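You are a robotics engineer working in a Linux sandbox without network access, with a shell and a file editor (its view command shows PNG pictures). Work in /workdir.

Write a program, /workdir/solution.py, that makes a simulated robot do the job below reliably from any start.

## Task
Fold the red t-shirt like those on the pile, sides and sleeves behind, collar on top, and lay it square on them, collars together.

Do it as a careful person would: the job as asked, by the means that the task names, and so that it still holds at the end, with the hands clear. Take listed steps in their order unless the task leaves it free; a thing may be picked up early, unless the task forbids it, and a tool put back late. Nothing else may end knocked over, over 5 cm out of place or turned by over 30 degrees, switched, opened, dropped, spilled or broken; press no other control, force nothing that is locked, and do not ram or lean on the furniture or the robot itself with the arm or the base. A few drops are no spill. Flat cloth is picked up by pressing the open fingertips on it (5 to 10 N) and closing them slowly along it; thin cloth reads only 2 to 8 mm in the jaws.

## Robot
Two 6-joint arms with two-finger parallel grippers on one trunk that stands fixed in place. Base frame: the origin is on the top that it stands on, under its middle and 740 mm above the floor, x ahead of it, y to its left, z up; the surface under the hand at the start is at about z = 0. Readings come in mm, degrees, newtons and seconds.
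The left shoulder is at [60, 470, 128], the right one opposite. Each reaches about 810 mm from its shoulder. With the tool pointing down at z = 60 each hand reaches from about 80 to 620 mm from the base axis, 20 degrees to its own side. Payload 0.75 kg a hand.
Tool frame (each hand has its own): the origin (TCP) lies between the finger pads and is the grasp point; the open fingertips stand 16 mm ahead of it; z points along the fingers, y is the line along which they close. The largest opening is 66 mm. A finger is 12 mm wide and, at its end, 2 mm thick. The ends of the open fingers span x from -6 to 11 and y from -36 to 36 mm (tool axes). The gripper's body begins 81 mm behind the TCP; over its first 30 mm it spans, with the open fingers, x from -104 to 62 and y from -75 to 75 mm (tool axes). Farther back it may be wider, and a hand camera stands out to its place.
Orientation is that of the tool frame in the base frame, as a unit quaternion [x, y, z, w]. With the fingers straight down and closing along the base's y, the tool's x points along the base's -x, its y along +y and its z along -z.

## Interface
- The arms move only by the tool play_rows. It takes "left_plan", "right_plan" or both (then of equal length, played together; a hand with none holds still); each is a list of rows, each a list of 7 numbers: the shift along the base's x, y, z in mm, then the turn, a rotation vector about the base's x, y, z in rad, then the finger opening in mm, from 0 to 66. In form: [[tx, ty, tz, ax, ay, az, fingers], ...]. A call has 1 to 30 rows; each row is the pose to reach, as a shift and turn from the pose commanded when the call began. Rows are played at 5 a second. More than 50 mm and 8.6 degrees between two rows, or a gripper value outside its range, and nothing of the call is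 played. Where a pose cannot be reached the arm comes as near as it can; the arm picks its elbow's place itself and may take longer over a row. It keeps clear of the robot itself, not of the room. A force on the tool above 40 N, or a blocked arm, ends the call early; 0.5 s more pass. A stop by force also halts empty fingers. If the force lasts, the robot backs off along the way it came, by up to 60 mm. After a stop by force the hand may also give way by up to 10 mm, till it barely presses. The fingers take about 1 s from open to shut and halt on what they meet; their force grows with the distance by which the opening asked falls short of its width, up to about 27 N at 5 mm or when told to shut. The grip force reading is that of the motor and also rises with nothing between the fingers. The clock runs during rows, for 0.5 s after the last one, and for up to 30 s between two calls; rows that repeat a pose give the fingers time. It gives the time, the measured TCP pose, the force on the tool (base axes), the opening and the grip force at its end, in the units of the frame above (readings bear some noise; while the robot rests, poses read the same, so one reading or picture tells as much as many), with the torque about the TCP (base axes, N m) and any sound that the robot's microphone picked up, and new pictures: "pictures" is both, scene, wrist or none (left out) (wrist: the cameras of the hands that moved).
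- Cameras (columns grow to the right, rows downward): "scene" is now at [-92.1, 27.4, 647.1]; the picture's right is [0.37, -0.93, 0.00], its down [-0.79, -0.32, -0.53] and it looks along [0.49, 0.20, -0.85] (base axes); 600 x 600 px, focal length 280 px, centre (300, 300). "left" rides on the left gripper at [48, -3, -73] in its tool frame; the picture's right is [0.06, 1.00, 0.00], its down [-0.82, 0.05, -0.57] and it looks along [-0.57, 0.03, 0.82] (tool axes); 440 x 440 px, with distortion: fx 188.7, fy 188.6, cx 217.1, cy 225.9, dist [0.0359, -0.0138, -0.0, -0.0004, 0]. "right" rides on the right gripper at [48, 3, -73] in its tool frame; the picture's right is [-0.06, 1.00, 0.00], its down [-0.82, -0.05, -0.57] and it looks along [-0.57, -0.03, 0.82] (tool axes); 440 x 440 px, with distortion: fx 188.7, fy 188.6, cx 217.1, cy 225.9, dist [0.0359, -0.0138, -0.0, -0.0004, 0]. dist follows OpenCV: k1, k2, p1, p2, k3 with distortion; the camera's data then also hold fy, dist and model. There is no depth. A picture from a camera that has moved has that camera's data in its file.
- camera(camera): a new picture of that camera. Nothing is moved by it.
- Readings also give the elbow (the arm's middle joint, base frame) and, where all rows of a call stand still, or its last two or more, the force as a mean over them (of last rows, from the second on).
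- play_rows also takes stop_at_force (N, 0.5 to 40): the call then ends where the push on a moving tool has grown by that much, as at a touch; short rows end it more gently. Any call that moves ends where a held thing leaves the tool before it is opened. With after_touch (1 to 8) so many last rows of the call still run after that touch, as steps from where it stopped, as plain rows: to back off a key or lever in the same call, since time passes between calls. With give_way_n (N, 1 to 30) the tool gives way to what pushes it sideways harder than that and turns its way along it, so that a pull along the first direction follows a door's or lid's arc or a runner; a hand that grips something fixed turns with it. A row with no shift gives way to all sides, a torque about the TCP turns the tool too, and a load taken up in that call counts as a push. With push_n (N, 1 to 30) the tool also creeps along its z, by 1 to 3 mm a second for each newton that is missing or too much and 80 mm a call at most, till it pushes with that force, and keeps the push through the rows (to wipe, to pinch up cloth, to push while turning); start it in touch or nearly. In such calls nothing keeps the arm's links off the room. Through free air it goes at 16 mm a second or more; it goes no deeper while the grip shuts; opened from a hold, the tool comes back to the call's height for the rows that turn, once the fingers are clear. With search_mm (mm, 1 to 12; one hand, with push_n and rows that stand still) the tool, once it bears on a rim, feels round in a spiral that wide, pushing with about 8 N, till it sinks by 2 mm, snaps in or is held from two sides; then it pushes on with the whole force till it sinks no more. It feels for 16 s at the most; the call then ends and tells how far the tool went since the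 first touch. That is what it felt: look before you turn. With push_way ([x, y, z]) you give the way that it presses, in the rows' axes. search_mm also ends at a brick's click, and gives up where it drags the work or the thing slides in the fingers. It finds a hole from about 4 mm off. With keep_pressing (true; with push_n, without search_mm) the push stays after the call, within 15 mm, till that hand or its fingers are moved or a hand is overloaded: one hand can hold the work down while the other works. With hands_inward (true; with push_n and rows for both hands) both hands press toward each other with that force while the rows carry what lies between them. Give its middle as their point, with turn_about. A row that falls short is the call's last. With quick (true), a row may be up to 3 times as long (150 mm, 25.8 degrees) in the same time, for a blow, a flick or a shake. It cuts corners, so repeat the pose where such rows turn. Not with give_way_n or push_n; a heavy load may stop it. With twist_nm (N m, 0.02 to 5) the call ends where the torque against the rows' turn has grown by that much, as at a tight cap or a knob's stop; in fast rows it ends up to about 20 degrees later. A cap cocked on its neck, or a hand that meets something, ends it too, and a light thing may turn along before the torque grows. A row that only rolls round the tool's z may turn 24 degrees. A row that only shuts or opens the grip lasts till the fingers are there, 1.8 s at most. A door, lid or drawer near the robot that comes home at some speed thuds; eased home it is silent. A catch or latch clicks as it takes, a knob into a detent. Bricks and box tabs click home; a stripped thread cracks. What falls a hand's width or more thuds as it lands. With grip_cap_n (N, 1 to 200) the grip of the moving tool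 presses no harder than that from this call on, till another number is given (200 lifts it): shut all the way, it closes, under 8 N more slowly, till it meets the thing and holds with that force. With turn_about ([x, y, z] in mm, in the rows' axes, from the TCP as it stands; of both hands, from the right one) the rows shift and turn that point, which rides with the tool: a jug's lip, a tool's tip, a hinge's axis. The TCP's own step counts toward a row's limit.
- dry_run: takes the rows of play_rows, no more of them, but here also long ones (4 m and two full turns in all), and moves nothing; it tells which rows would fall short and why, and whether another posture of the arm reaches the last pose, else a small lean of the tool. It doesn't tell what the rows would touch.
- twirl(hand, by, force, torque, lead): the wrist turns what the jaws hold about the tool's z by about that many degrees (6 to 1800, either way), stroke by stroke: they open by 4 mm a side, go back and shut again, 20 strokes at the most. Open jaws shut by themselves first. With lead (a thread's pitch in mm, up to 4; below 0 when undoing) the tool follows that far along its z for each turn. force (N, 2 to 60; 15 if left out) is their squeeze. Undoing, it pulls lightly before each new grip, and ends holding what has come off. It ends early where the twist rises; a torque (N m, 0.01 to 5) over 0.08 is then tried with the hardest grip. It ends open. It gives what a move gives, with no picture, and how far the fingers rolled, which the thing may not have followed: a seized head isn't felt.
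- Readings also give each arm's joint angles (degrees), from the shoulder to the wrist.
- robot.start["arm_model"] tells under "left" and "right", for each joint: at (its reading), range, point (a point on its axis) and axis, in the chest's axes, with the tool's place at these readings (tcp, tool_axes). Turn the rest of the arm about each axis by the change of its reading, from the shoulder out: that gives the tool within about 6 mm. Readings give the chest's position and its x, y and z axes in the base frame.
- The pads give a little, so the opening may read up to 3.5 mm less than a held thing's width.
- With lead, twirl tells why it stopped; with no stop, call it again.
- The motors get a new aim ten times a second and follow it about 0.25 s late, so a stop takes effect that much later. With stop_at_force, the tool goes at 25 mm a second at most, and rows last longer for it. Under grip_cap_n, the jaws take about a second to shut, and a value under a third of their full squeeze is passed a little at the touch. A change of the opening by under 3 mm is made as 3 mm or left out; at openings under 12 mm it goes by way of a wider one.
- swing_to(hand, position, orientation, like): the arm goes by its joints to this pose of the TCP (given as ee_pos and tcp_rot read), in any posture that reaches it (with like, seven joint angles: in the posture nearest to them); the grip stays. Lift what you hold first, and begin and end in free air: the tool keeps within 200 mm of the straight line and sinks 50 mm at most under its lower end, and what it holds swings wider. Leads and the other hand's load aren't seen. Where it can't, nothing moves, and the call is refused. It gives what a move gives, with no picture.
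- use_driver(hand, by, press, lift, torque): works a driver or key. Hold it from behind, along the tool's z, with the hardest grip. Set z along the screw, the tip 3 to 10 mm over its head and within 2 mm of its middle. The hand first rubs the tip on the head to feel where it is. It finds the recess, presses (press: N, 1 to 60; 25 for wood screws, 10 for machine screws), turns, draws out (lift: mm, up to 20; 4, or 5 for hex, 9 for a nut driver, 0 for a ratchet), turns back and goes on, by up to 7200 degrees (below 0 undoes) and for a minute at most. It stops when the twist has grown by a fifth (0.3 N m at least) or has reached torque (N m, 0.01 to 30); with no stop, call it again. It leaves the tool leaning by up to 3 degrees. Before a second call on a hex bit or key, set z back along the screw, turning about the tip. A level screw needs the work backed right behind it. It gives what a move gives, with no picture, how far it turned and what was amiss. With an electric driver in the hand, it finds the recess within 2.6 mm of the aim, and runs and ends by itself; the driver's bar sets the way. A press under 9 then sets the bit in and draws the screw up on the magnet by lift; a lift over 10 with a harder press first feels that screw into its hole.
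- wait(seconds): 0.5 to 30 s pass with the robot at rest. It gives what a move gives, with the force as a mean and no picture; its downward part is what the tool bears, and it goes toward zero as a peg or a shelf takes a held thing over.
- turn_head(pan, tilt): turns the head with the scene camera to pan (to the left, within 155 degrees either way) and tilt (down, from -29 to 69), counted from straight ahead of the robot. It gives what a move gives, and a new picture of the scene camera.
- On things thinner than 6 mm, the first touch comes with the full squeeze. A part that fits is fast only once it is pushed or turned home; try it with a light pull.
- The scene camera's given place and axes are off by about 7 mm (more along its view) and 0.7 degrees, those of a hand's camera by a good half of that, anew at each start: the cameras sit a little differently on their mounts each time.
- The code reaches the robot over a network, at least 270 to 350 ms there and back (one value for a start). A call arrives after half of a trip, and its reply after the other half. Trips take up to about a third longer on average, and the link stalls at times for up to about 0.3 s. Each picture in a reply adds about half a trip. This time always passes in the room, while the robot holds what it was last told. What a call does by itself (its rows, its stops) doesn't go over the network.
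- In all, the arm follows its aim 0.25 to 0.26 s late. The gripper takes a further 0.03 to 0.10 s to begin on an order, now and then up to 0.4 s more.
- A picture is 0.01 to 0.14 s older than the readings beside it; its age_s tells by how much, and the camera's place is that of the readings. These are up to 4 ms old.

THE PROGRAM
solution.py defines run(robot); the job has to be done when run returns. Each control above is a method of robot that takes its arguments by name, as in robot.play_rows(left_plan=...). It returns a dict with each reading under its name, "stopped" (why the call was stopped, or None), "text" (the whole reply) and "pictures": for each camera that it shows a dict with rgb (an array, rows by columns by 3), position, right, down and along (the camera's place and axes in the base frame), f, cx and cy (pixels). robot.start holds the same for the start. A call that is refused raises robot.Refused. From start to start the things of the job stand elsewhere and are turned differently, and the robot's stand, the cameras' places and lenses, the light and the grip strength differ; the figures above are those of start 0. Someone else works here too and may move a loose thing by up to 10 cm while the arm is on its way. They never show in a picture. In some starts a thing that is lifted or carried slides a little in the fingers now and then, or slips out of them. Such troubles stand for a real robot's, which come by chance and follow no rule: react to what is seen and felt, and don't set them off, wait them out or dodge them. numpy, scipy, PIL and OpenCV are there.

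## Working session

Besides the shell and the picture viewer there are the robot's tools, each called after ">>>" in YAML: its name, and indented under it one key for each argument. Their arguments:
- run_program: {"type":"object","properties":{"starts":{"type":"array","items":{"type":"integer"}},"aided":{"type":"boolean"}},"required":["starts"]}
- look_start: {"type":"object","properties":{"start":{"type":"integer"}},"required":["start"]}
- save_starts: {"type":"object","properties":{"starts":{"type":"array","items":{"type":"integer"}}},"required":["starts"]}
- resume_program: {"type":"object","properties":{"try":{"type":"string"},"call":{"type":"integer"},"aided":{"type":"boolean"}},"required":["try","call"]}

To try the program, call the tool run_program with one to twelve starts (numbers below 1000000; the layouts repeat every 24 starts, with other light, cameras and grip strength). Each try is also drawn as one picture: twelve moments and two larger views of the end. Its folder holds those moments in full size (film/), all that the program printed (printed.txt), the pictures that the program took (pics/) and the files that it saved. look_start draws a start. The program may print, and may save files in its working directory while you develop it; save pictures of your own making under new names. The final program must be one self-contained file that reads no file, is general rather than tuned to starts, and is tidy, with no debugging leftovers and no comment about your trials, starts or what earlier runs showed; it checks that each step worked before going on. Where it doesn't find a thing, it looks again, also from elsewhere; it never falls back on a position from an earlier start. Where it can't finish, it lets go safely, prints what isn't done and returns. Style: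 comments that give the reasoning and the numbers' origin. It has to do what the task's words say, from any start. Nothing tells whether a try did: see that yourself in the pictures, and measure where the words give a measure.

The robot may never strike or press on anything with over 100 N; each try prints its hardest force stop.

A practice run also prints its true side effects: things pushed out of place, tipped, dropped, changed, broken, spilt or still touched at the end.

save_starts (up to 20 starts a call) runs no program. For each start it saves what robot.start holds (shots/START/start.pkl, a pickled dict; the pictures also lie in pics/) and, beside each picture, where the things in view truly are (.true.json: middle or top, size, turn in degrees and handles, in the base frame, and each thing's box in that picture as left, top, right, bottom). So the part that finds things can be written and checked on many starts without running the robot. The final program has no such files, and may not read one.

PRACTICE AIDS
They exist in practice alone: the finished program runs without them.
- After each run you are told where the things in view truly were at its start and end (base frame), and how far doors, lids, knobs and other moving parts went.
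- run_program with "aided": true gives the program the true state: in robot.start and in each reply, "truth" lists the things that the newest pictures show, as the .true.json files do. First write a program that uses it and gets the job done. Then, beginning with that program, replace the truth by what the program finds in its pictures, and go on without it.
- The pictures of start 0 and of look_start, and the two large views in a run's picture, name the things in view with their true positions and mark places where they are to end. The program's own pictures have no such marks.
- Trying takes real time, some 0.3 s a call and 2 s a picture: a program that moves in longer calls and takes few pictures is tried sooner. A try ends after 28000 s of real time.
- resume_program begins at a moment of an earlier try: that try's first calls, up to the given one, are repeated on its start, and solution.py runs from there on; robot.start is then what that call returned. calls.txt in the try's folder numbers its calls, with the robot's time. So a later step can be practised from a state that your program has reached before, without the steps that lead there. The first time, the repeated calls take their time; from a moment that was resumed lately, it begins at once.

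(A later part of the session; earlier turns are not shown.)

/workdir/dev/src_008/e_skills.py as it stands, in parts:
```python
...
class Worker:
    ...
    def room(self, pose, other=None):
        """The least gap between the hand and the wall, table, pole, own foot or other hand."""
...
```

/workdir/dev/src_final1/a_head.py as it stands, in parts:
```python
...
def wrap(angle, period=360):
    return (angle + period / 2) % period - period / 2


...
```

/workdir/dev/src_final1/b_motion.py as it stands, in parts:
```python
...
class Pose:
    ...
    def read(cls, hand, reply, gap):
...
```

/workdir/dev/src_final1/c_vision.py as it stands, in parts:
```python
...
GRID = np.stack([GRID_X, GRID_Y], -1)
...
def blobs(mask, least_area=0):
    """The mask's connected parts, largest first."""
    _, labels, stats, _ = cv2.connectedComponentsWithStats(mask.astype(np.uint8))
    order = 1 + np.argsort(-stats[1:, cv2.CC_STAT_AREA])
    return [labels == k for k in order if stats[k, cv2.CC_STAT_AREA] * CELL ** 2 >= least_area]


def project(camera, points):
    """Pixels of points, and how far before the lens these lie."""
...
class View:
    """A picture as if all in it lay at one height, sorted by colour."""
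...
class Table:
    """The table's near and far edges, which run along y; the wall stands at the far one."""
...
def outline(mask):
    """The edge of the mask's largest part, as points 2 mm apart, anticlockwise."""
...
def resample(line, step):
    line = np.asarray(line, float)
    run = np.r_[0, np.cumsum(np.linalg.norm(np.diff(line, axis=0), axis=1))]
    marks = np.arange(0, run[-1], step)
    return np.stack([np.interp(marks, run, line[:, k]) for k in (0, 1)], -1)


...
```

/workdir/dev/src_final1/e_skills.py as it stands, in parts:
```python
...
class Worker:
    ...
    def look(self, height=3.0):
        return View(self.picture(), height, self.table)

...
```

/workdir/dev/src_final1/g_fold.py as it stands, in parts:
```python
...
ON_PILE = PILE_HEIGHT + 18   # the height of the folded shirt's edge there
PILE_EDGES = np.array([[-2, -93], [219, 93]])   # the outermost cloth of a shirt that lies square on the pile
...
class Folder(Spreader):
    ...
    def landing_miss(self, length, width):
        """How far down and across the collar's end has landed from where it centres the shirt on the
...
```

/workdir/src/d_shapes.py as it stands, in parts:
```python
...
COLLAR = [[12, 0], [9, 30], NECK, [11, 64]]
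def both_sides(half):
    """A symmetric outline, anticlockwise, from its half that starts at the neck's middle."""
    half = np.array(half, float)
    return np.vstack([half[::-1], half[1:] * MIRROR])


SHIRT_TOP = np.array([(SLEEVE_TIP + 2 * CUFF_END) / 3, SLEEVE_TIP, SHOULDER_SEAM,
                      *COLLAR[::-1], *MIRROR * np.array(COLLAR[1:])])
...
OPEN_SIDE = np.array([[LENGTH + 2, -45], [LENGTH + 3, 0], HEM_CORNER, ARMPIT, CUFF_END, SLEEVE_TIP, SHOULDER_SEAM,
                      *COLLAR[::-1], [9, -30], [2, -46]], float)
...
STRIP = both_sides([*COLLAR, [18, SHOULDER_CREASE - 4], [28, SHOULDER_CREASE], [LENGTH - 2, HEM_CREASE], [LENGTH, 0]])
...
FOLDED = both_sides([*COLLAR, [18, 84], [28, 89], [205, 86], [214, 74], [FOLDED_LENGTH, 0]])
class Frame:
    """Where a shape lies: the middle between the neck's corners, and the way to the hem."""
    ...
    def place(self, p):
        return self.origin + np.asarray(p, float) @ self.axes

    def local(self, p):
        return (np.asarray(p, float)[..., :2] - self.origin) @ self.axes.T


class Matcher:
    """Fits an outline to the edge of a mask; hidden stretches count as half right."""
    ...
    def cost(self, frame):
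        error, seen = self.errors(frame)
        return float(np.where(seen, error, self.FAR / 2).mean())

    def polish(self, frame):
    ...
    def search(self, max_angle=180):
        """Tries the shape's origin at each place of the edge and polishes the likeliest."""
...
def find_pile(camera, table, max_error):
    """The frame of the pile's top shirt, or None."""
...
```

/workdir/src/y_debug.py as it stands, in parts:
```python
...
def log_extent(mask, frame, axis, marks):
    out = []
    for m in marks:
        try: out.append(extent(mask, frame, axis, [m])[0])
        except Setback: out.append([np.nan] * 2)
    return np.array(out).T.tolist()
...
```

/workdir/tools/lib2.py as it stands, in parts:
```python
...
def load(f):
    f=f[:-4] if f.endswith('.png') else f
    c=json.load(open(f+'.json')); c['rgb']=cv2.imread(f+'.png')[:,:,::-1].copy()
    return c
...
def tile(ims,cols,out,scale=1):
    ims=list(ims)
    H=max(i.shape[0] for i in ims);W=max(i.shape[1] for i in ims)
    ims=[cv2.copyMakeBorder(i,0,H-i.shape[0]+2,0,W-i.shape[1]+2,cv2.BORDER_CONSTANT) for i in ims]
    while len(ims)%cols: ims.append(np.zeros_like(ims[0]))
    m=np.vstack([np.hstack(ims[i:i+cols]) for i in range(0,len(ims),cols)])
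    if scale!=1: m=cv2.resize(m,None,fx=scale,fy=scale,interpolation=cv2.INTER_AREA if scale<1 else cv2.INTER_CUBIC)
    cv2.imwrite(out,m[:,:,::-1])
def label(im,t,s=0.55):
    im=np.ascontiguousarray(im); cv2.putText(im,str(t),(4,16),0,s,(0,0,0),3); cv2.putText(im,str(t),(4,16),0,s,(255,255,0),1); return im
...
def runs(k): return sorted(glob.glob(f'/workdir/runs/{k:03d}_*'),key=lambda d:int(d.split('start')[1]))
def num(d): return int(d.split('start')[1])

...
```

View /workdir/runs/025_start124/film.png

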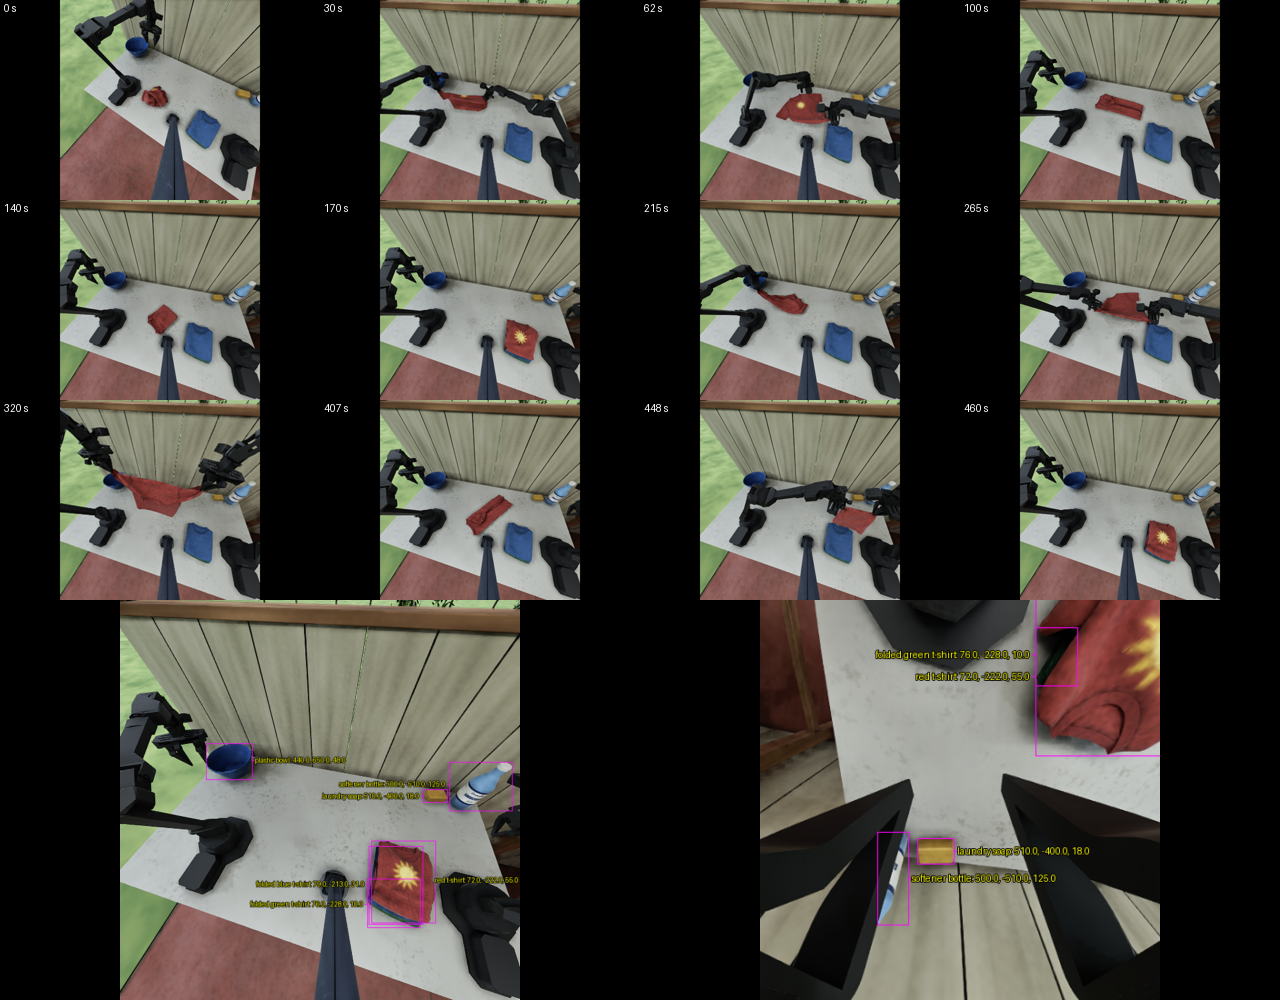

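```bash
cd /workdir && cat > tools/clean_ds.py <<'E'
# gathers stage pictures of each attempt that reached the check in clean runs -> /tmp/A.pkl
import re
exec(open('/workdir/tools/lib2.py').read())
def gather(k):
  A=[]
  for d in runs(k):
    if not os.path.exists(d+'/calls.txt'): continue
    T={int(l.split()[0]):float(l.split()[1]) for l in open(d+'/calls.txt') if l.strip()}
    P={}
    for f in glob.glob(d+'/pics/*.png'):
        n,c=os.path.basename(f)[:-4].split('_'); P.setdefault(int(n),[]).append(c)
    if 2 not in P: continue
    sc=sorted(n for n in P if 'scene' in P[n]); pairs=sorted(n for n in P if set(P[n])=={'left','right'})
    L=open(d+'/printed.txt').read().split('\n')
    table=Table(View(load(f'{d}/pics/001_scene')))
    for i,l in enumerate(L):
        if not l.startswith('On the pile'): continue
        t=float(re.search(r'(\d+) s',L[i+1])[1]); F=min(sc,key=lambda n:abs(T.get(n,-99)-t))
        prev=lambda n,S=sc: max(m for m in S if m<n)
        p3=prev(F,pairs); package=prev(p3); p2=prev(package,pairs); turned=prev(p2); strip=prev(turned)
        p1=prev(strip,pairs); first=prev(p1); strip=min(m for m in sc if m>p1); top=prev(first)
        lands=[m for m in sc if p3<m<F]
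        extra=lambda a,b:''.join(P[n][0][0] for n in sorted(P) if a<n<b and 'scene' not in P[n])
        A.append(dict(d=d,name='%d@%d'%(num(d),t),table=table,line=l[13:]+' '+L[i+1].split(':')[1][:60],final=F,package=package,turned=turned,strip=strip,first=first,top=top,lands=lands,p1=p1,p2=p2,p3=p3,
                      re=(extra(p1,strip),extra(p2,package),extra(p3,F))))
  return A
pic=lambda a,n,c='scene': load('%s/pics/%03d_%s'%(a['d'],a[n] if isinstance(n,str) else n,c))
if __name__=='__main__':
    A=sum((gather(int(k)) for k in sys.argv[1].split(',')),[])
    for a in A:
        a['pile']=find_pile(pic(a,'package'),a['table'],3.5) or find_pile(pic(a,2),a['table'],5)
        print(a['name'].ljust(9),len(a['lands'])-1,a['re'],a['line'])
    pickle.dump(A,open('/tmp/A.pkl','wb'))
E
python3 tools/clean_ds.py 25
```

```text
Traceback (most recent call last):
  File "/workdir/tools/clean_ds.py", line 29, in <module>
    A=sum((gather(int(k)) for k in sys.argv[1].split(',')),[])
  File "/workdir/tools/clean_ds.py", line 29, in <genexpr>
    A=sum((gather(int(k)) for k in sys.argv[1].split(',')),[])
           ~~~~~~^^^^^^^^
  File "/workdir/tools/clean_ds.py", line 20, in gather
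    p3=prev(F,pairs); package=prev(p3); p2=prev(package,pairs); turned=prev(p2); strip=prev(turned)
                                           ~~~~^^^^^^^^^^^^^^^
  File "/workdir/tools/clean_ds.py", line 19, in <lambda>
    prev=lambda n,S=sc: max(m for m in S if m<n)
                        ~~~^^^^^^^^^^^^^^^^^^^^^
ValueError: max() iterable argument is empty
```

```bash
cd /workdir && for s in 120 123; do ls runs/025_start$s/pics/*.png | sed 's/.*\///; s/.png//; s/_scene/S/; s/_left/L/; s/_right/R/' | tr '\n' ' '; echo; echo; done; du -sh runs/025_start123/pics; tail -5 runs/025_start123/calls.txt
```

```text
000L 000R 000S 001S 002S 003L 008S 009R 013S 015R 019S 021L 030S 031L 031R 034L 040S 048S 049L 049R 052R 058S 059L 059R 061R 064S 066S 070S 072S 

000L 000R 000S 001S 002S 003L 008S 009R 013S 015R 019S 021L 026L 034S 035L 035R 038L 044S 052S 053L 053R 056R 062S 063L 063R 065R 068S 070S 072S 074S 075L 079S 081S 082L 084S 085L 089S 091S 092L 096S 098S 099L 103S 104R 107S 111S 112R 115S 119S 121S 122L 126S 127R 130S 132R 135S 137R 140S 144S 145R 148S 150L 153S 155L 158S 160R 163S 167S 169S 170L 173S 174R 177S 179R 182S 184L 190S 191L 191R 193L 198S 204S 205L 205R 207R 212S 213L 213R 215R 217S 219S 222S 224S 226S 227L 230S 231L 234S 235R 238S 240R 243S 247S 248R 251S 253L 256S 258R 261S 263R 266S 268L 274S 275L 275R 277L 282S 288S 289L 289R 291R 296S 297L 297R 299R 301S 303S 306S 308S 310S 311L 314S 316S 317L 320S 322S 323L 326S 327R 330S 334S 335R 338S 342S 344S 345L 348S 349R 352S 354R 357S 359R 362S 364L 367S 369R 372S 374S 375L 378S 379R 382S 384R 387S 389R 392S 394S 396L 402S 403L 403R 405L 410S 416S 417L 417R 419R 424S 425L 425R 427R 429S 431S 434S 436S 438S 

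73M	runs/025_start123/pics
414 1431.1 s play_rows
415 1432.8 s play_rows
416 1435.8 s play_rows
417 1438.0 s play_rows
418 1439.4 s play_rows
```

```bash
cd /workdir && cat > tools/clean_ds.py <<'E'
# gathers stage pictures of each attempt that reached the check in clean runs -> /tmp/A.pkl
import re
exec(open('/workdir/tools/lib2.py').read())
def gather(k):
  A=[]
  for d in runs(k):
    P={}
    for f in glob.glob(d+'/pics/*.png'):
        n,c=os.path.basename(f)[:-4].split('_'); P.setdefault(int(n),[]).append(c)
    if 2 not in P: continue
    N=sorted(P)[1:]; code=''.join('P' if len(P[n])==2 else P[n][0][0].upper() for n in N)
    L=open(d+'/printed.txt').read().split('\n')
    table=Table(View(load(f'{d}/pics/001_scene')))
    checks=[i for i,l in enumerate(L) if l.startswith('On the pile')]
    M=list(re.finditer(r'(S)L+(S)(P)([LR]*)(S)S*(S)(P)([LR]*)(S)(P)([LR]*)(SSS+)',code))
    if len(M)!=len(checks): print('mismatch',d,len(M),len(checks),code)
    for m,i in zip(M,checks):
        g=lambda k:N[m.start(k)]
        t=float(re.search(r'(\d+) s',L[i+1])[1]); tail=N[m.start(12):m.end(12)]
        if not L[i+1].startswith('Done'): tail=tail[:-1]
        A.append(dict(d=d,name='%d@%d'%(num(d),t),table=table,line=l_(L,i),final=tail[-1],package=g(9),turned=g(6),strip=g(5),first=g(2),top=g(1),lands=tail[:-1],p1=g(3),p2=g(7),p3=g(10),
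                      re=(m[4],m[8],m[11])))
  return A
l_=lambda L,i:re.sub(r' mm|the shirt |sides straight ','',L[i][13:]+' '+L[i+1].split(':')[1][:70])
pic=lambda a,n,c='scene': load('%s/pics/%03d_%s'%(a['d'],a[n] if isinstance(n,str) else n,c))
if __name__=='__main__' and len(sys.argv)>1 and 'clean_ds' in sys.argv[0]:
    A=sum((gather(int(k)) for k in sys.argv[1].split(',')),[])
    for a in A:
        a['pile']=find_pile(pic(a,'package'),a['table'],3.5) or find_pile(pic(a,2),a['table'],5)
        print(a['name'].ljust(9),len(a['lands'])-1,a['re'],a['line'])
    pickle.dump(A,open('/tmp/A.pkl','wb'))
E
python3 tools/clean_ds.py 25
```

```text
120@181   2 ('L', 'R', 'R') edges off by 13, size by 11, collar by 8; within 4.  lies folded on the pile.
121@369   1 ('L', 'R', 'RR') edges off by 8, size by 5, collar by 7; within 7.  lies folded on the pile.
122@202   1 ('L', 'R', 'R') edges off by 9, size by 4, collar by 2; within 4.  lies folded on the pile.
123@185   1 ('L', 'R', 'R') edges off by 20, size by 21, collar by 0; within 4.  does not lie square on the pile.
123@697   2 ('L', 'R', 'R') edges off by 28, size by 33, collar by 7; within 12.  does not lie square on the pile, and is not the s
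123@980   2 ('L', 'R', 'R') edges off by 17, size by 29, collar by 8; within 7.  is not the size of the others.
123@1436  2 ('L', 'R', 'R') edges off by 18, size by 25, collar by 3; within 7.  is not the size of the others.
124@170   1 ('L', 'R', 'R') edges off by 21, size by 31, collar by 13; within 6.  does not lie square on the pile, and is not the s
124@459   1 ('L', 'R', 'R') edges off by 17, size by 9, collar by 10; within 6.  lies folded on the pile.
125@161   1 ('L', 'R', 'R') edges off by 8, size by 13, collar by 24; within 9.  something sticks out of the folded shirt, and the collar does not lie
125@845   1 ('L', 'R', 'R') edges off by 12, size by 15, collar by 27; within 6.  the collar does not lie open in the middle.
125@1104  2 ('L', 'R', 'R') edges off by 8, size by 6, collar by 5; within 7.  lies folded on the pile.
127@193   2 ('L', 'R', 'R') edges off by 19, size by 15, collar by 5; within 8.  does not lie square on the pile.
127@470   1 ('L', 'R', 'R') edges off by 23, size by 27, collar by 4; within 8.  does not lie square on the pile, and is not the s
127@764   1 ('L', 'R', 'R') edges off by 20, size by 13, collar by 18; within 5.  lies folded on the pile.
128@190   1 ('L', 'R', 'R') edges off by 16, size by 30, collar by 7; within 7.  is not the size of the others.
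128@464   2 ('L', 'R', 'RR') edges off by 15, size by 26, collar by 20; within 8.  is not the size of the others.
128@883   1 ('L', 'R', 'R') edges off by 18, size by 17, collar by 20; within 3.  lies folded on the pile.
129@191   2 ('L', 'R', 'R') edges off by 20, size by 33, collar by 15; within 6.  does not lie square on the pile, and is not the s
129@875   2 ('L', 'R', 'R') edges off by 13, size by 18, collar by 14; within 8.  lies folded on the pile.
130@169   1 ('L', 'R', 'R') edges off by 10, size by 10, collar by 9; within 7.  lies folded on the pile.
131@307   1 ('L', 'R', 'R') edges off by 21, size by 21, collar by 34; within 7.  does not lie square on the pile, and the collar does not li
131@616   1 ('L', 'R', 'R') edges off by 11, size by 10, collar by 24; within 3.  the collar does not lie open in the middle.
131@854   1 ('L', 'R', 'R') edges off by 16, size by 24, collar by 8; within 5.  is not the size of the others.
131@1168  2 ('L', 'R', 'R') edges off by 11, size by 19, collar by 25; within 7.  the collar does not lie open in the middle.
131@1565  2 ('L', 'R', 'R') edges off by 14, size by 26, collar by 27; within 6.  is not the size of the others, and the collar does not lie 
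```

```bash
cd /workdir && cat > tools/stages.py <<'E'
# usage: stages.py names|all stage[,stage] cols : flat views of stages of the gathered attempts
exec(open('/workdir/tools/clean_ds.py').read())
A=pickle.load(open('/tmp/A.pkl','rb'))
sel=sys.argv[1].split(',')
def flat(a,st,size=(340,300),sc=0.9):
    n=a['lands'][int(st[4:])] if st.startswith('land') else a[st]
    h=dict(final=ON_PILE,package=15,turned=8,strip=8,first=3,top=3).get(st,ON_PILE); c=pic(a,n); v=View(c,h,a['table'])
    if st=='final' or st.startswith('land'): f=a['pile']; shape=FOLDED
    else:
        shape=dict(package=FOLDED,turned=STRIP,strip=STRIP,first=OPEN_SIDE,top=SHIRT_TOP)[st]
        m=Matcher(blobs(v.cloth)[0],v.known,shape); f=m.search()
        if st!='top':
            pts=GRID[blobs(v.cloth)[0]]; mid=shape.mean(0)*[1,0] if st=='first' else np.array([shape[:,0].max()/2,0])
            ang={'first':(-112,-96,-80),'strip':(-112,-96,-80)}.get(st,(-36,-18,0))
            f=min([m.polish(m.polish(Frame(Frame(pts.mean(0),g).place([-shape[:,0].max()/2,-40*(st=='first')]),g))) for g in ang],key=m.cost)
    L=shape[:,0].max(); W=150 if st not in('first','top') else 270
    u,w=np.meshgrid(np.arange(-45,L+45,1/sc),np.arange(-(W if st!='first' else 130),W,1/sc),indexing='ij')
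    P=f.place(np.stack([u,w],-1)); px=project(c,np.dstack([P,np.full(u.shape,h)]))[0].astype(np.float32)
    im=cv2.remap(c['rgb'],px[...,0],px[...,1],cv2.INTER_CUBIC).astype(float); im=np.clip((im/np.percentile(im,97))**0.9*250,0,255).astype(np.uint8)
    for p in resample(shape,12): cv2.circle(im,(int((p[1]-w[0,0])*sc),int((p[0]+45)*sc)),0,(0,255,0),1)
    return label(im,a['name']+' '+st,0.45)
if 'stages' in sys.argv[0]:
  sc=float(sys.argv[4]) if len(sys.argv)>4 else 0.9
  tile([flat(a,st,sc=sc) for a in A if sel==['all'] or a['name'] in sel or a['name'].split('@')[0] in sel for st in sys.argv[2].split(',')],int(sys.argv[3]),'/workdir/out/a.png')
E
python3 tools/stages.py all final 7 0.85
```

```text
(no output)
```

View /workdir/out/a.png

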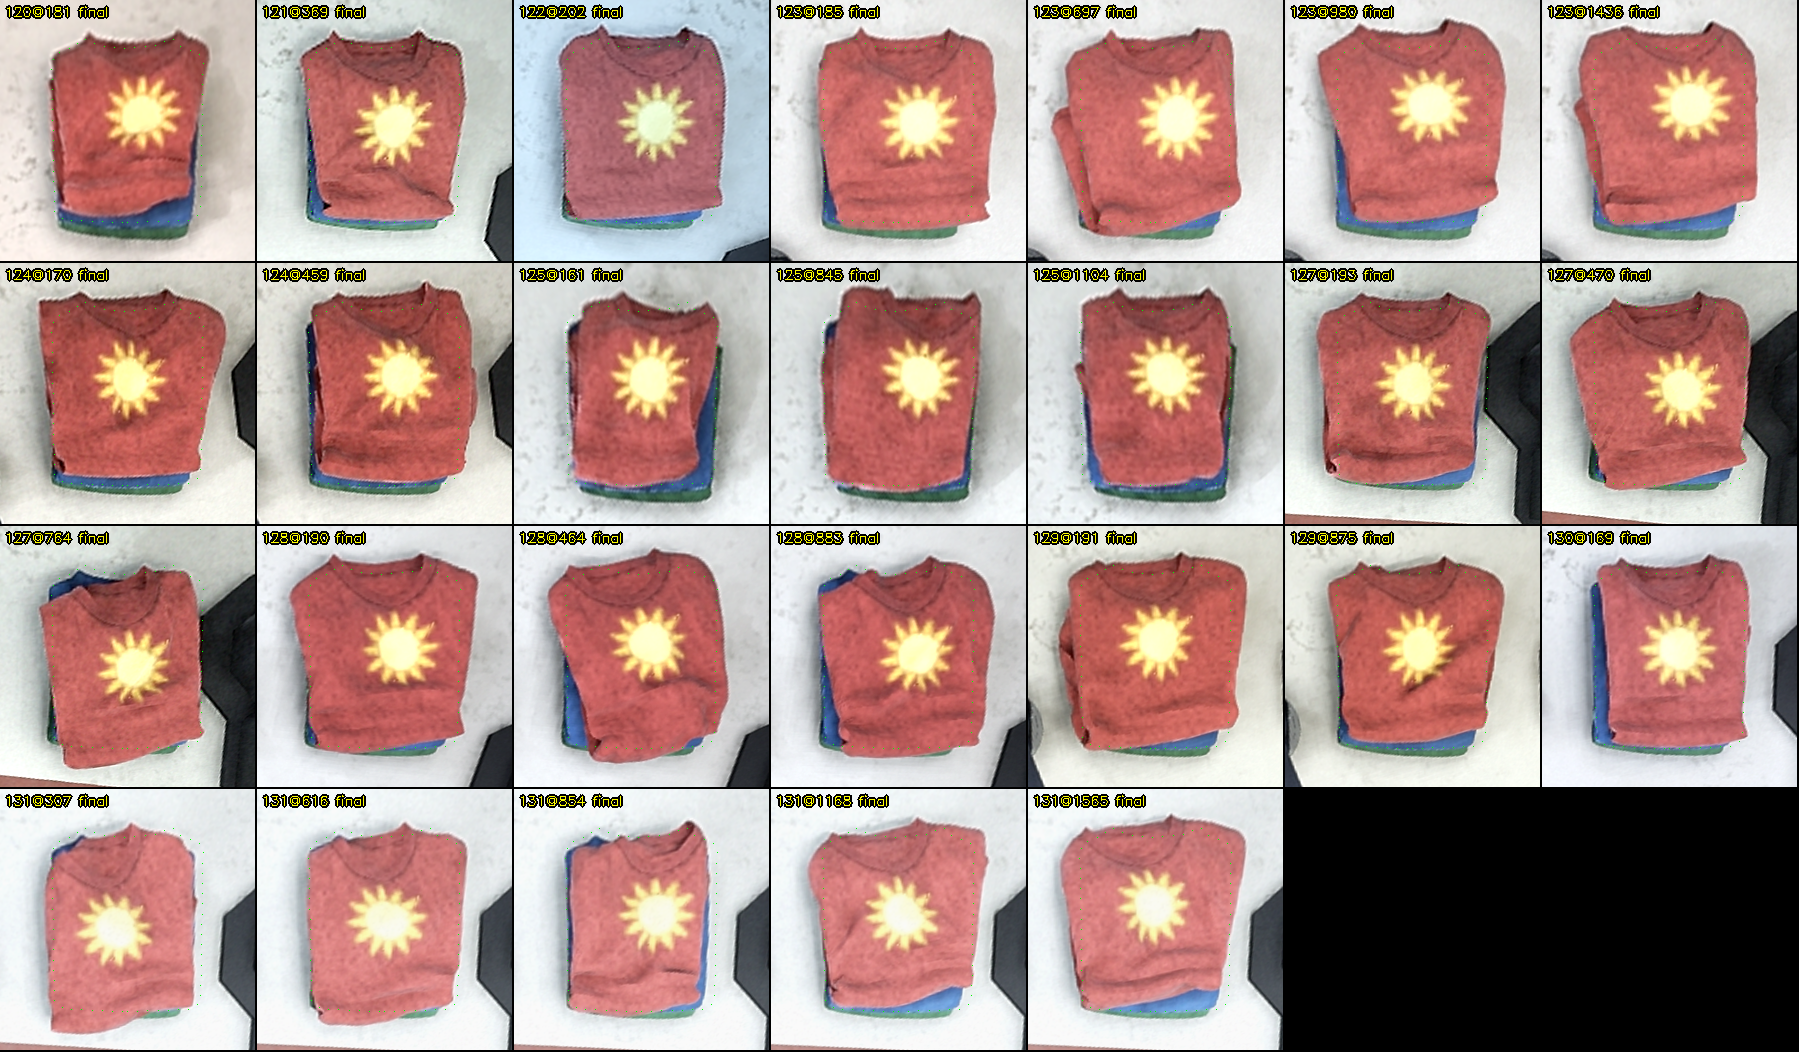

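```bash
cd /workdir && cat > tools/measure.py <<'E'
exec(open('/workdir/tools/clean_ds.py').read())
A=pickle.load(open('/tmp/A.pkl','rb'))
def fit(a,st):
    h=dict(final=ON_PILE,package=15,turned=8,strip=8,first=3,top=3)[st]; v=View(pic(a,st),h,a['table']); v.cloth=blobs(v.cloth)[0]
    shape=dict(final=FOLDED,package=FOLDED,turned=STRIP,strip=STRIP,first=OPEN_SIDE)[st]; m=Matcher(v.cloth,v.known,shape); pts=GRID[v.cloth]
    ang={'first':(-112,-96,-80),'strip':(-112,-96,-80),'final':(a['pile'].angle,)}.get(st,(-36,-18,0))
    f=min([m.polish(m.polish(Frame(Frame(pts.mean(0),g).place([-shape[:,0].max()/2,-40*(st=='first')]),g))) for g in ang],key=m.cost)
    return v,f
def collar_of(v,f):
    m=Matcher(v.cloth,v.known,both_sides(COLLAR)); top=f.local(outline(v.cloth))[:,0].min()
    c=min((m.polish(Frame(f.place([top,s]),f.angle+t)) for s in(-24,-8,8,24) for t in(-6,6)),key=m.cost)
    return f.local(c.place(COLLAR[0]))[1],m.cost(c)
if 'measure' in sys.argv[0]:
  for a in A:
    out=[]; a['M']={}
    for st in('first','strip','turned','package','final'):
        v,f=fit(a,st); c,e=collar_of(v,f); marks=[45,70,110,150]+([230,310,390] if st in('first','strip','turned') else [])
        E=np.array(log_extent(v.cloth,f,1,marks)); a['M'][st]=dict(E=E,c=c,e=e,f=(f.origin,f.angle),L=np.array(log_extent(v.cloth,f,0,[-53,0,53])))
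        if st=='first': out.append('1st %s'%(' '.join('%3.0f'%x for x in -E[0][[0,1,3,5,6]])))
        elif st=='final': out.append('FIN 1:%3.0f 2:%3.0f w%4.0f/%3.0f'%(E[1][:2].mean()-c,c-E[0][:2].mean(),np.diff(E,axis=0)[0,:2].max(),np.diff(E,axis=0)[0,2:].max()))
        else: out.append('%s %3.0f %3.0f w%4.0f/%3.0f'%(st[:2],c-E[0][:2].mean(),E[1][:2].mean()-c,np.diff(E,axis=0)[0,:2].max(),np.diff(E,axis=0)[0,2:4].max())+('/%3.0f'%np.diff(E,axis=0)[0,4:].max() if st!='package' else ''))
    print(a['name'].ljust(9),' | '.join(out))
  pickle.dump(A,open('/tmp/A.pkl','wb'))
E
python3 tools/measure.py
```

```text
120@181   1st  54  57  58  60  62 | st  63  94 w 159/159/149 | tu  62  92 w 155/153/149 | pa  65  92 w 158/159 | FIN 1: 80 2: 97 w 177/167
121@369   1st  79  76  75  69  72 | st  80  99 w 180/173/157 | tu  82  94 w 178/169/158 | pa  81  94 w 176/169 | FIN 1: 99 2: 83 w 183/173
122@202   1st  58  60  62  70  73 | st  67  97 w 167/168/166 | tu  72  91 w 166/167/164 | pa  74  91 w 166/177 | FIN 1: 90 2: 97 w 188/187
123@185   1st  71  74  74  75  76 | st  70 106 w 178/180/168 | tu  80  97 w 179/176/165 | pa  80 101 w 181/183 | FIN 1: 95 2:111 w 207/200
123@697   1st  67  68  71  66  66 | st  68  99 w 168/170/164 | tu  68  99 w 169/162/155 | pa  68  98 w 168/164 | FIN 1: 86 2:106 w 193/211
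123@980   1st  71  72  69  67  68 | st  79 101 w 180/174/160 | tu  79  98 w 177/173/164 | pa  80 100 w 183/176 | FIN 1: 97 2:114 w 212/195
123@1436  1st  61  67  72  73  78 | st  68 105 w 178/177/171 | tu  68  97 w 169/171/165 | pa  74 102 w 176/169 | FIN 1: 91 2:117 w 213/201
124@170   1st  76  77  73  74  76 | st  79  96 w 177/163/157 | tu  84  93 w 179/165/154 | pa  84  91 w 179/164 | FIN 1:118 2: 95 w 215/195
124@459   1st  62  63  67  79  83 | st  71  89 w 162/164/161 | tu  72  88 w 162/161/163 | pa  82  83 w 165/173 | FIN 1:103 2: 78 w 182/187
125@161   1st  57  61  66  73  74 | st  57  88 w 147/149/146 | tu  61  84 w 145/146/146 | pa  58  98 w 159/162 | FIN 1: 60 2:112 w 173/158
125@845   1st  52  55  62  67  70 | st  58  96 w 156/155/156 | tu  59  97 w 156/153/156 | pa  69 105 w 175/169 | FIN 1: 66 2:103 w 173/181
125@1104  1st  49  54  61  70  75 | st  59  91 w 153/153/155 | tu  61  87 w 149/148/147 | pa  70  84 w 156/160 | FIN 1: 82 2: 88 w 171/174
127@193   1st  54  54  53  50  56 | st  67 100 w 167/166/151 | tu  71  94 w 167/161/149 | pa  72  95 w 167/161 | FIN 1: 91 2:107 w 202/178
127@470   1st  66  68  67  64  67 | st  68 115 w 185/185/161 | tu  75 105 w 181/175/155 | pa  79 101 w 181/174 | FIN 1: 95 2:111 w 207/199
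127@764   1st  55  61  62  64  67 | st  62 103 w 170/169/157 | tu  71  93 w 165/161/153 | pa  74  91 w 166/163 | FIN 1:102 2: 81 w 185/178
128@190   1st  54  63  68  70  73 | st  62 113 w 178/181/167 | tu  66 108 w 174/179/167 | pa  68 106 w 177/178 | FIN 1:107 2:105 w 215/196
128@464   1st  56  61  60  65  71 | st  76  93 w 170/171/161 | tu  82  86 w 168/165/159 | pa  86  85 w 171/167 | FIN 1:109 2: 85 w 194/185
128@883   1st  66  71  71  71  73 | st  69 100 w 173/174/167 | tu  70 100 w 171/170/166 | pa  82  94 w 177/171 | FIN 1:121 2: 80 w 201/188
129@191   1st  58  63  65  77  84 | st  75  91 w 166/168/166 | tu  76  90 w 167/168/167 | pa  80  89 w 170/170 | FIN 1:112 2:100 w 218/210
129@875   1st  56  61  62  65  69 | st  77 100 w 179/164/157 | tu  81  96 w 179/166/156 | pa  97  96 w 194/179 | FIN 1:109 2: 89 w 199/184
130@169   1st  59  57  56  54  55 | st  71  85 w 157/150/144 | tu  77  77 w 157/146/140 | pa  74  78 w 154/147 | FIN 1: 92 2: 76 w 171/160
131@307   1st  51  55  58  65  69 | st  76  85 w 165/166/161 | tu  79  74 w 155/159/157 | pa  83  77 w 161/164 | FIN 1:116 2: 52 w 170/168
131@616   1st  58  63  64  72  68 | st  76  84 w 163/165/162 | tu  81  81 w 163/159/154 | pa  84  78 w 164/161 | FIN 1:114 2: 66 w 181/177
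131@854   1st  45  50  56  63  65 | st  57  95 w 155/157/156 | tu  56  90 w 148/151/150 | pa  64  93 w 159/158 | FIN 1: 71 2: 83 w 155/149
131@1168  1st  75  79  77  75  76 | st  82  99 w 183/181/169 | tu  84  95 w 180/171/158 | pa  89  91 w 181/175 | FIN 1:123 2: 78 w 201/183
131@1565  1st  75  78  77  74  76 | st  85  90 w 177/180/169 | tu  86  88 w 175/173/161 | pa  88  86 w 175/172 | FIN 1:129 2: 83 w 213/194
```

```bash
cd /workdir && python3 tools/stages.py 127@764,128@883,131@307,131@854,128@464,124@459,127@193,123@697 package,land-1,final 6 0.85
```

```text
(no output)
```

View /workdir/out/a.png

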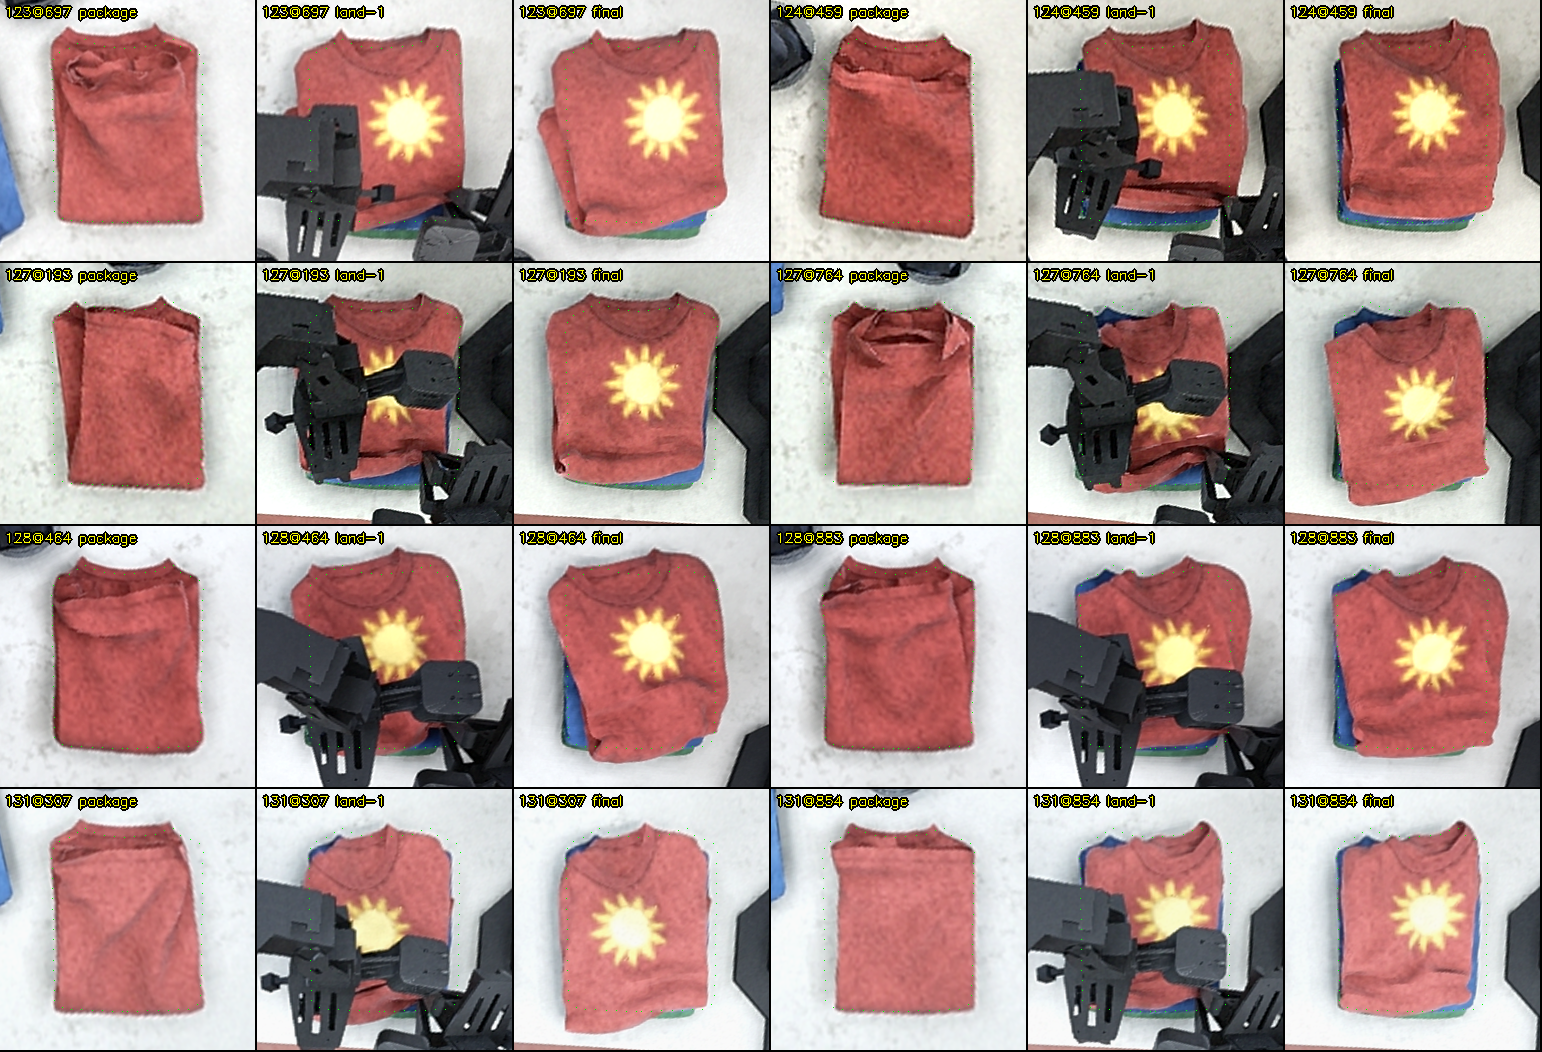

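```bash
cd /workdir && cat > /tmp/skew.py <<'E'
exec(open('/workdir/tools/measure.py').read())
def nums(v,p):
    cl=blobs(v.cloth)[0]; edge=p.local(outline(cl)); top=edge[:,0].min()
    sh=edge[edge[:,0]<top+70,1]; mid=(sh.min()+sh.max())/2
    m=Matcher(cl,v.known,both_sides(COLLAR)); c=min((m.polish(Frame(p.place([top,mid+s]),p.angle+t)) for s in(-24,-8,8,24) for t in(-6,6)),key=m.cost)
    return cl,edge,mid,c
for a in A:
    p=a['pile']; v=View(pic(a,'final'),ON_PILE,a['table']); cl,edge,mid,c=nums(v,p)
    E=np.array(log_extent(cl,p,1,[50,110,170])); m2=E[:,2].mean(); L=np.array(log_extent(cl,p,0,[m2-55,m2+55]))
    off=np.array([edge.min(0),edge.max(0)])-PILE_EDGES
    pk=a['M']['package']['L']
    vl=View(pic(a,a['lands'][-1]),ON_PILE,a['table']); _,_,_,c2=nums(vl,p)
    print(a['name'].ljust(9),'pile',p.place([108,0]).round(),'%4.0f'%wrap(p.angle-180),'| collar turn %4.0f (land %4.0f) fold slant %4.0f (pkg %4.0f) mids'%(wrap(c.angle-p.angle),wrap(c2.angle-p.angle),np.degrees((L[1,0]-L[1,1])/110),np.degrees((pk[1,2]-pk[1,0])/106)),E.mean(0).round(),'aside %4.0f'%(p.local(c.place(COLLAR[0]))[1]-mid),'off',off.T.round().astype(int).tolist(),len(a['lands'])-1)
E
python3 /tmp/skew.py
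```

```text
120@181   pile [ 253. -133.]   -7 | collar turn    1 (land    1) fold slant    7 (pkg    1) mids [-1. -5. -5.] aside    8 off [[-2, -13], [2, -1]] 2
121@369   pile [ 106. -199.]   11 | collar turn    2 (land    1) fold slant   -1 (pkg    1) mids [-2.  2. -0.] aside   -7 off [[-3, -8], [-4, 0]] 1
122@202   pile [ 174. -183.]   25 | collar turn   -1 (land   -1) fold slant    5 (pkg    1) mids [ 2.  2. -0.] aside    2 off [[-8, -9], [-1, 3]] 1
123@185   pile [ 182. -167.]   -1 | collar turn    1 (land    1) fold slant    2 (pkg    1) mids [ 8.  8. 10.] aside   -0 off [[-5, 4], [-1, 20]] 1
123@697   pile [ 183. -167.]   -1 | collar turn    3 (land    6) fold slant   12 (pkg    0) mids [ -8. -14.  -0.] aside    7 off [[-6, 12], [-28, 6]] 2
123@980   pile [ 183. -167.]   -1 | collar turn    5 (land    3) fold slant    6 (pkg    2) mids [-0.  8. 10.] aside    8 off [[-17, -7], [-16, 13]] 2
123@1436  pile [ 183. -167.]   -1 | collar turn    2 (land    0) fold slant    9 (pkg    2) mids [-2. -0.  8.] aside    3 off [[-13, -2], [-18, 8]] 2
124@170   pile [  78. -213.]   -6 | collar turn    2 (land    1) fold slant    1 (pkg   -1) mids [ 6.  0. -4.] aside  -13 off [[-9, -14], [-10, 21]] 1
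124@459   pile [  78. -213.]   -6 | collar turn    7 (land    6) fold slant   -2 (pkg    8) mids [10. 14.  6.] aside  -10 off [[-17, -9], [8, 14]] 1
125@161   pile [231. -77.]  -24 | collar turn   -9 (land   -9) fold slant    2 (pkg   -1) mids [ 1. -3. -8.] aside   24 off [[-4, -4], [8, -5]] 1
125@845   pile [231. -77.]  -24 | collar turn   -3 (land   -4) fold slant    2 (pkg    4) mids [ 6.  2. -2.] aside   27 off [[-12, 3], [4, 1]] 1
125@1104  pile [231. -77.]  -24 | collar turn    1 (land   -0) fold slant    4 (pkg    8) mids [2. 2. 3.] aside    5 off [[-8, -5], [1, -5]] 2
127@193   pile [  29. -239.]    4 | collar turn   -0 (land    0) fold slant    5 (pkg    3) mids [-12. -16. -17.] aside    5 off [[-5, -6], [-19, -4]] 2
127@470   pile [  33. -243.]    7 | collar turn    5 (land    6) fold slant   11 (pkg    3) mids [-12.  -6.  -3.] aside   -4 off [[-6, 1], [-23, 4]] 1
127@764   pile [  34. -242.]    7 | collar turn   15 (land   11) fold slant   16 (pkg    1) mids [-10.  -4.  -1.] aside  -18 off [[7, 20], [-8, -5]] 1
128@190   pile [ 128. -187.]   20 | collar turn    2 (land    2) fold slant    7 (pkg    2) mids [-2.  2. -2.] aside   -7 off [[-8, 1], [-16, 14]] 1
128@464   pile [ 128. -187.]   20 | collar turn   11 (land   11) fold slant   16 (pkg    3) mids [-9.  4. 12.] aside  -20 off [[-13, 13], [-15, 7]] 2
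128@883   pile [ 128. -185.]   17 | collar turn   13 (land   15) fold slant    6 (pkg   -1) mids [ 8. 10. 15.] aside  -20 off [[-4, 7], [1, 18]] 1
129@191   pile [  73. -187.]   -1 | collar turn    5 (land    5) fold slant   10 (pkg   -1) mids [ 2. -8. -2.] aside  -15 off [[-8, -2], [-20, 13]] 2
129@875   pile [  73. -186.]   -2 | collar turn    5 (land    6) fold slant    5 (pkg    1) mids [4. 4. 0.] aside  -14 off [[-4, -11], [-5, 13]] 2
130@169   pile [  54. -207.]    3 | collar turn    2 (land    3) fold slant    2 (pkg    1) mids [8. 8. 6.] aside   -9 off [[-5, -6], [10, 0]] 1
131@307   pile [  82. -201.]    3 | collar turn   12 (land    9) fold slant   16 (pkg    0) mids [ -8. -12.  -8.] aside  -34 off [[1, 22], [-3, -15]] 1
131@616   pile [  81. -201.]    2 | collar turn   10 (land   11) fold slant   10 (pkg    6) mids [ 2. -2. -2.] aside  -25 off [[1, 11], [4, 1]] 1
131@854   pile [  82. -201.]    2 | collar turn   11 (land   12) fold slant    4 (pkg    1) mids [-3. -4. -8.] aside    7 off [[-2, 0], [10, -17]] 1
131@1168  pile [  82. -201.]    2 | collar turn   10 (land   11) fold slant   12 (pkg    1) mids [-2.  0.  0.] aside  -23 off [[-5, -10], [-10, 9]] 2
131@1565  pile [  82. -201.]    2 | collar turn    9 (land    9) fold slant   14 (pkg   -1) mids [-4. -6. -8.] aside  -28 off [[-8, -8], [-16, 9]] 2
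```

```bash
cd /workdir && cat > /tmp/skew2.py <<'E'
exec(open('/tmp/skew.py').read().split('for a in A')[0])
def snap(*a,**k): pass
def log(*a): pass
class R: start={'left_grip_width':0,'right_grip_width':0}
rows=[]
for a in A:
    p=a['pile']; out=[]
    pk=a['M']['package']; length=np.diff(pk['L'][:,[0,2]].mean(1))[0]; width=np.diff(pk['E'][:,1])[0]
    for n in a['lands'][1:]:
        j=Folder(R); j.table=a['table']; j.arms.room.pile=p; j.arms.reply={'pictures':{'scene':pic(a,n)}}
        miss=j.landing_miss(length,width); v=j.look(ON_PILE); cl,edge,mid,c=nums(v,p)
        m=Matcher(cl,v.known,both_sides(COLLAR))
        out.append('miss %4.0f %4.0f turn %4.0f (%.1f) collar at %4.0f'%(*miss,wrap(c.angle-p.angle),m.cost(c),p.local(c.place(COLLAR[0]))[1]))
        if len(out)==1: rows.append([*miss,wrap(c.angle-p.angle),p.local(c.place(COLLAR[0]))[1],*p.place([108,0]),wrap(p.angle-180)])
    print(a['name'].ljust(9),'len %3.0f'%length,' -> '.join(out))
rows=np.array(rows); np.set_printoptions(precision=2,suppress=True); print(rows.mean(0),rows.std(0)); print(np.corrcoef(rows.T))
E
python3 /tmp/skew2.py
```

```text
120@181   len 210 miss   16   -3 turn    5 (2.1) collar at   15 -> miss    3    1 turn    1 (0.9) collar at    7
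121@369   len 212 miss    3   -3 turn    1 (0.7) collar at  -11
122@202   len 205 miss   -6    2 turn   -1 (0.9) collar at    1
123@185   len 221 miss    3    8 turn    1 (0.9) collar at    7
123@697   len 218 miss   -9   20 turn   -6 (1.0) collar at   26 -> miss    2   -8 turn    6 (1.4) collar at   12
123@980   len 233 miss    8   12 turn    0 (1.3) collar at   14 -> miss   -4   -1 turn    3 (1.3) collar at  -10
123@1436  len 228 miss    3   22 turn   -6 (2.2) collar at   27 -> miss   -0   -3 turn    0 (1.1) collar at   -0
124@170   len 218 miss   -1    6 turn    1 (1.0) collar at   -7
124@459   len 228 miss   -5    8 turn    6 (0.8) collar at   -3
125@161   len 204 miss   -4    2 turn   -9 (0.9) collar at   23
125@845   len 218 miss   -6    1 turn   -4 (1.3) collar at   31
125@1104  len 224 miss   11    6 turn    1 (0.7) collar at   17 -> miss    1    0 turn   -0 (1.3) collar at    6
127@193   len 208 miss   -3   11 turn   -1 (1.2) collar at    4 -> miss   -3    1 turn    0 (1.0) collar at   -6
127@470   len 207 miss   -5    1 turn    6 (0.7) collar at  -11
127@764   len 208 miss    9   -2 turn   11 (2.2) collar at  -28
128@190   len 212 miss   -4   -1 turn    2 (0.7) collar at   -6
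128@464   len 222 miss    4   16 turn    6 (0.9) collar at   -1 -> miss   -5   -9 turn   11 (1.2) collar at  -32
128@883   len 217 miss    3    9 turn   15 (2.4) collar at  -11
129@191   len 212 miss  -14   -8 turn    7 (1.0) collar at  -33 -> miss   -2   -0 turn    5 (1.4) collar at  -18
129@875   len 203 miss  -11  -25 turn    7 (1.9) collar at  -12 -> miss   -3    4 turn    6 (1.1) collar at  -12
130@169   len 212 miss    0    3 turn    3 (0.9) collar at   -6
131@307   len 217 miss   10  -12 turn    9 (4.6) collar at  -45
131@616   len 218 miss    7    3 turn   11 (2.9) collar at  -26
131@854   len 210 miss    2   -7 turn   12 (2.3) collar at    7
131@1168  len 209 miss   18  -15 turn   17 (2.6) collar at  -33 -> miss   -4   -1 turn   11 (0.8) collar at  -24
131@1565  len 218 miss   17   -0 turn   11 (3.0) collar at  -25 -> miss   -1   -3 turn    9 (1.9) collar at  -28
[   1.79    2.07    4.06   -3.26  123.09 -181.09    1.01] [ 8.33 10.25  6.48 19.9  67.   44.47 12.23]
[[ 1.   -0.03  0.45 -0.21  0.1   0.01 -0.02]
 [-0.03  1.   -0.52  0.58  0.32  0.11  0.02]
 [ 0.45 -0.52  1.   -0.77 -0.56 -0.5   0.36]
 [-0.21  0.58 -0.77  1.    0.73  0.64 -0.43]
 [ 0.1   0.32 -0.56  0.73  1.    0.89 -0.44]
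 [ 0.01  0.11 -0.5   0.64  0.89  1.   -0.67]
 [-0.02  0.02  0.36 -0.43 -0.44 -0.67  1.  ]]
```

```bash
cd /workdir && cat > tools/seq.py <<'E'
# usage: seq.py RUN start a b cols : scene pictures a..b
exec(open('/workdir/tools/lib2.py').read())
k,s,a,b,cols=map(int,sys.argv[1:6]); d='/workdir/runs/%03d_start%d'%(k,s); ims=[]
F=sorted(glob.glob(d+'/pics/*.png'))
for i,f in enumerate(F):
    n=int(os.path.basename(f)[:3])
    if a<=n<=b and 'scene' in f:
        nxt=''
        for g in F[i+1:]:
            if 'scene' in g: break
            nxt+=os.path.basename(g)[4].upper()
        ims.append(label(load(f)['rgb'][190:440,130:480],'%d %s'%(n,nxt)))
tile(ims,cols,'/workdir/out/a.png',float(sys.argv[6]) if len(sys.argv)>6 else 0.8)
E
python3 tools/seq.py 25 123 74 182 7 0.75
```

```text
(no output)
```

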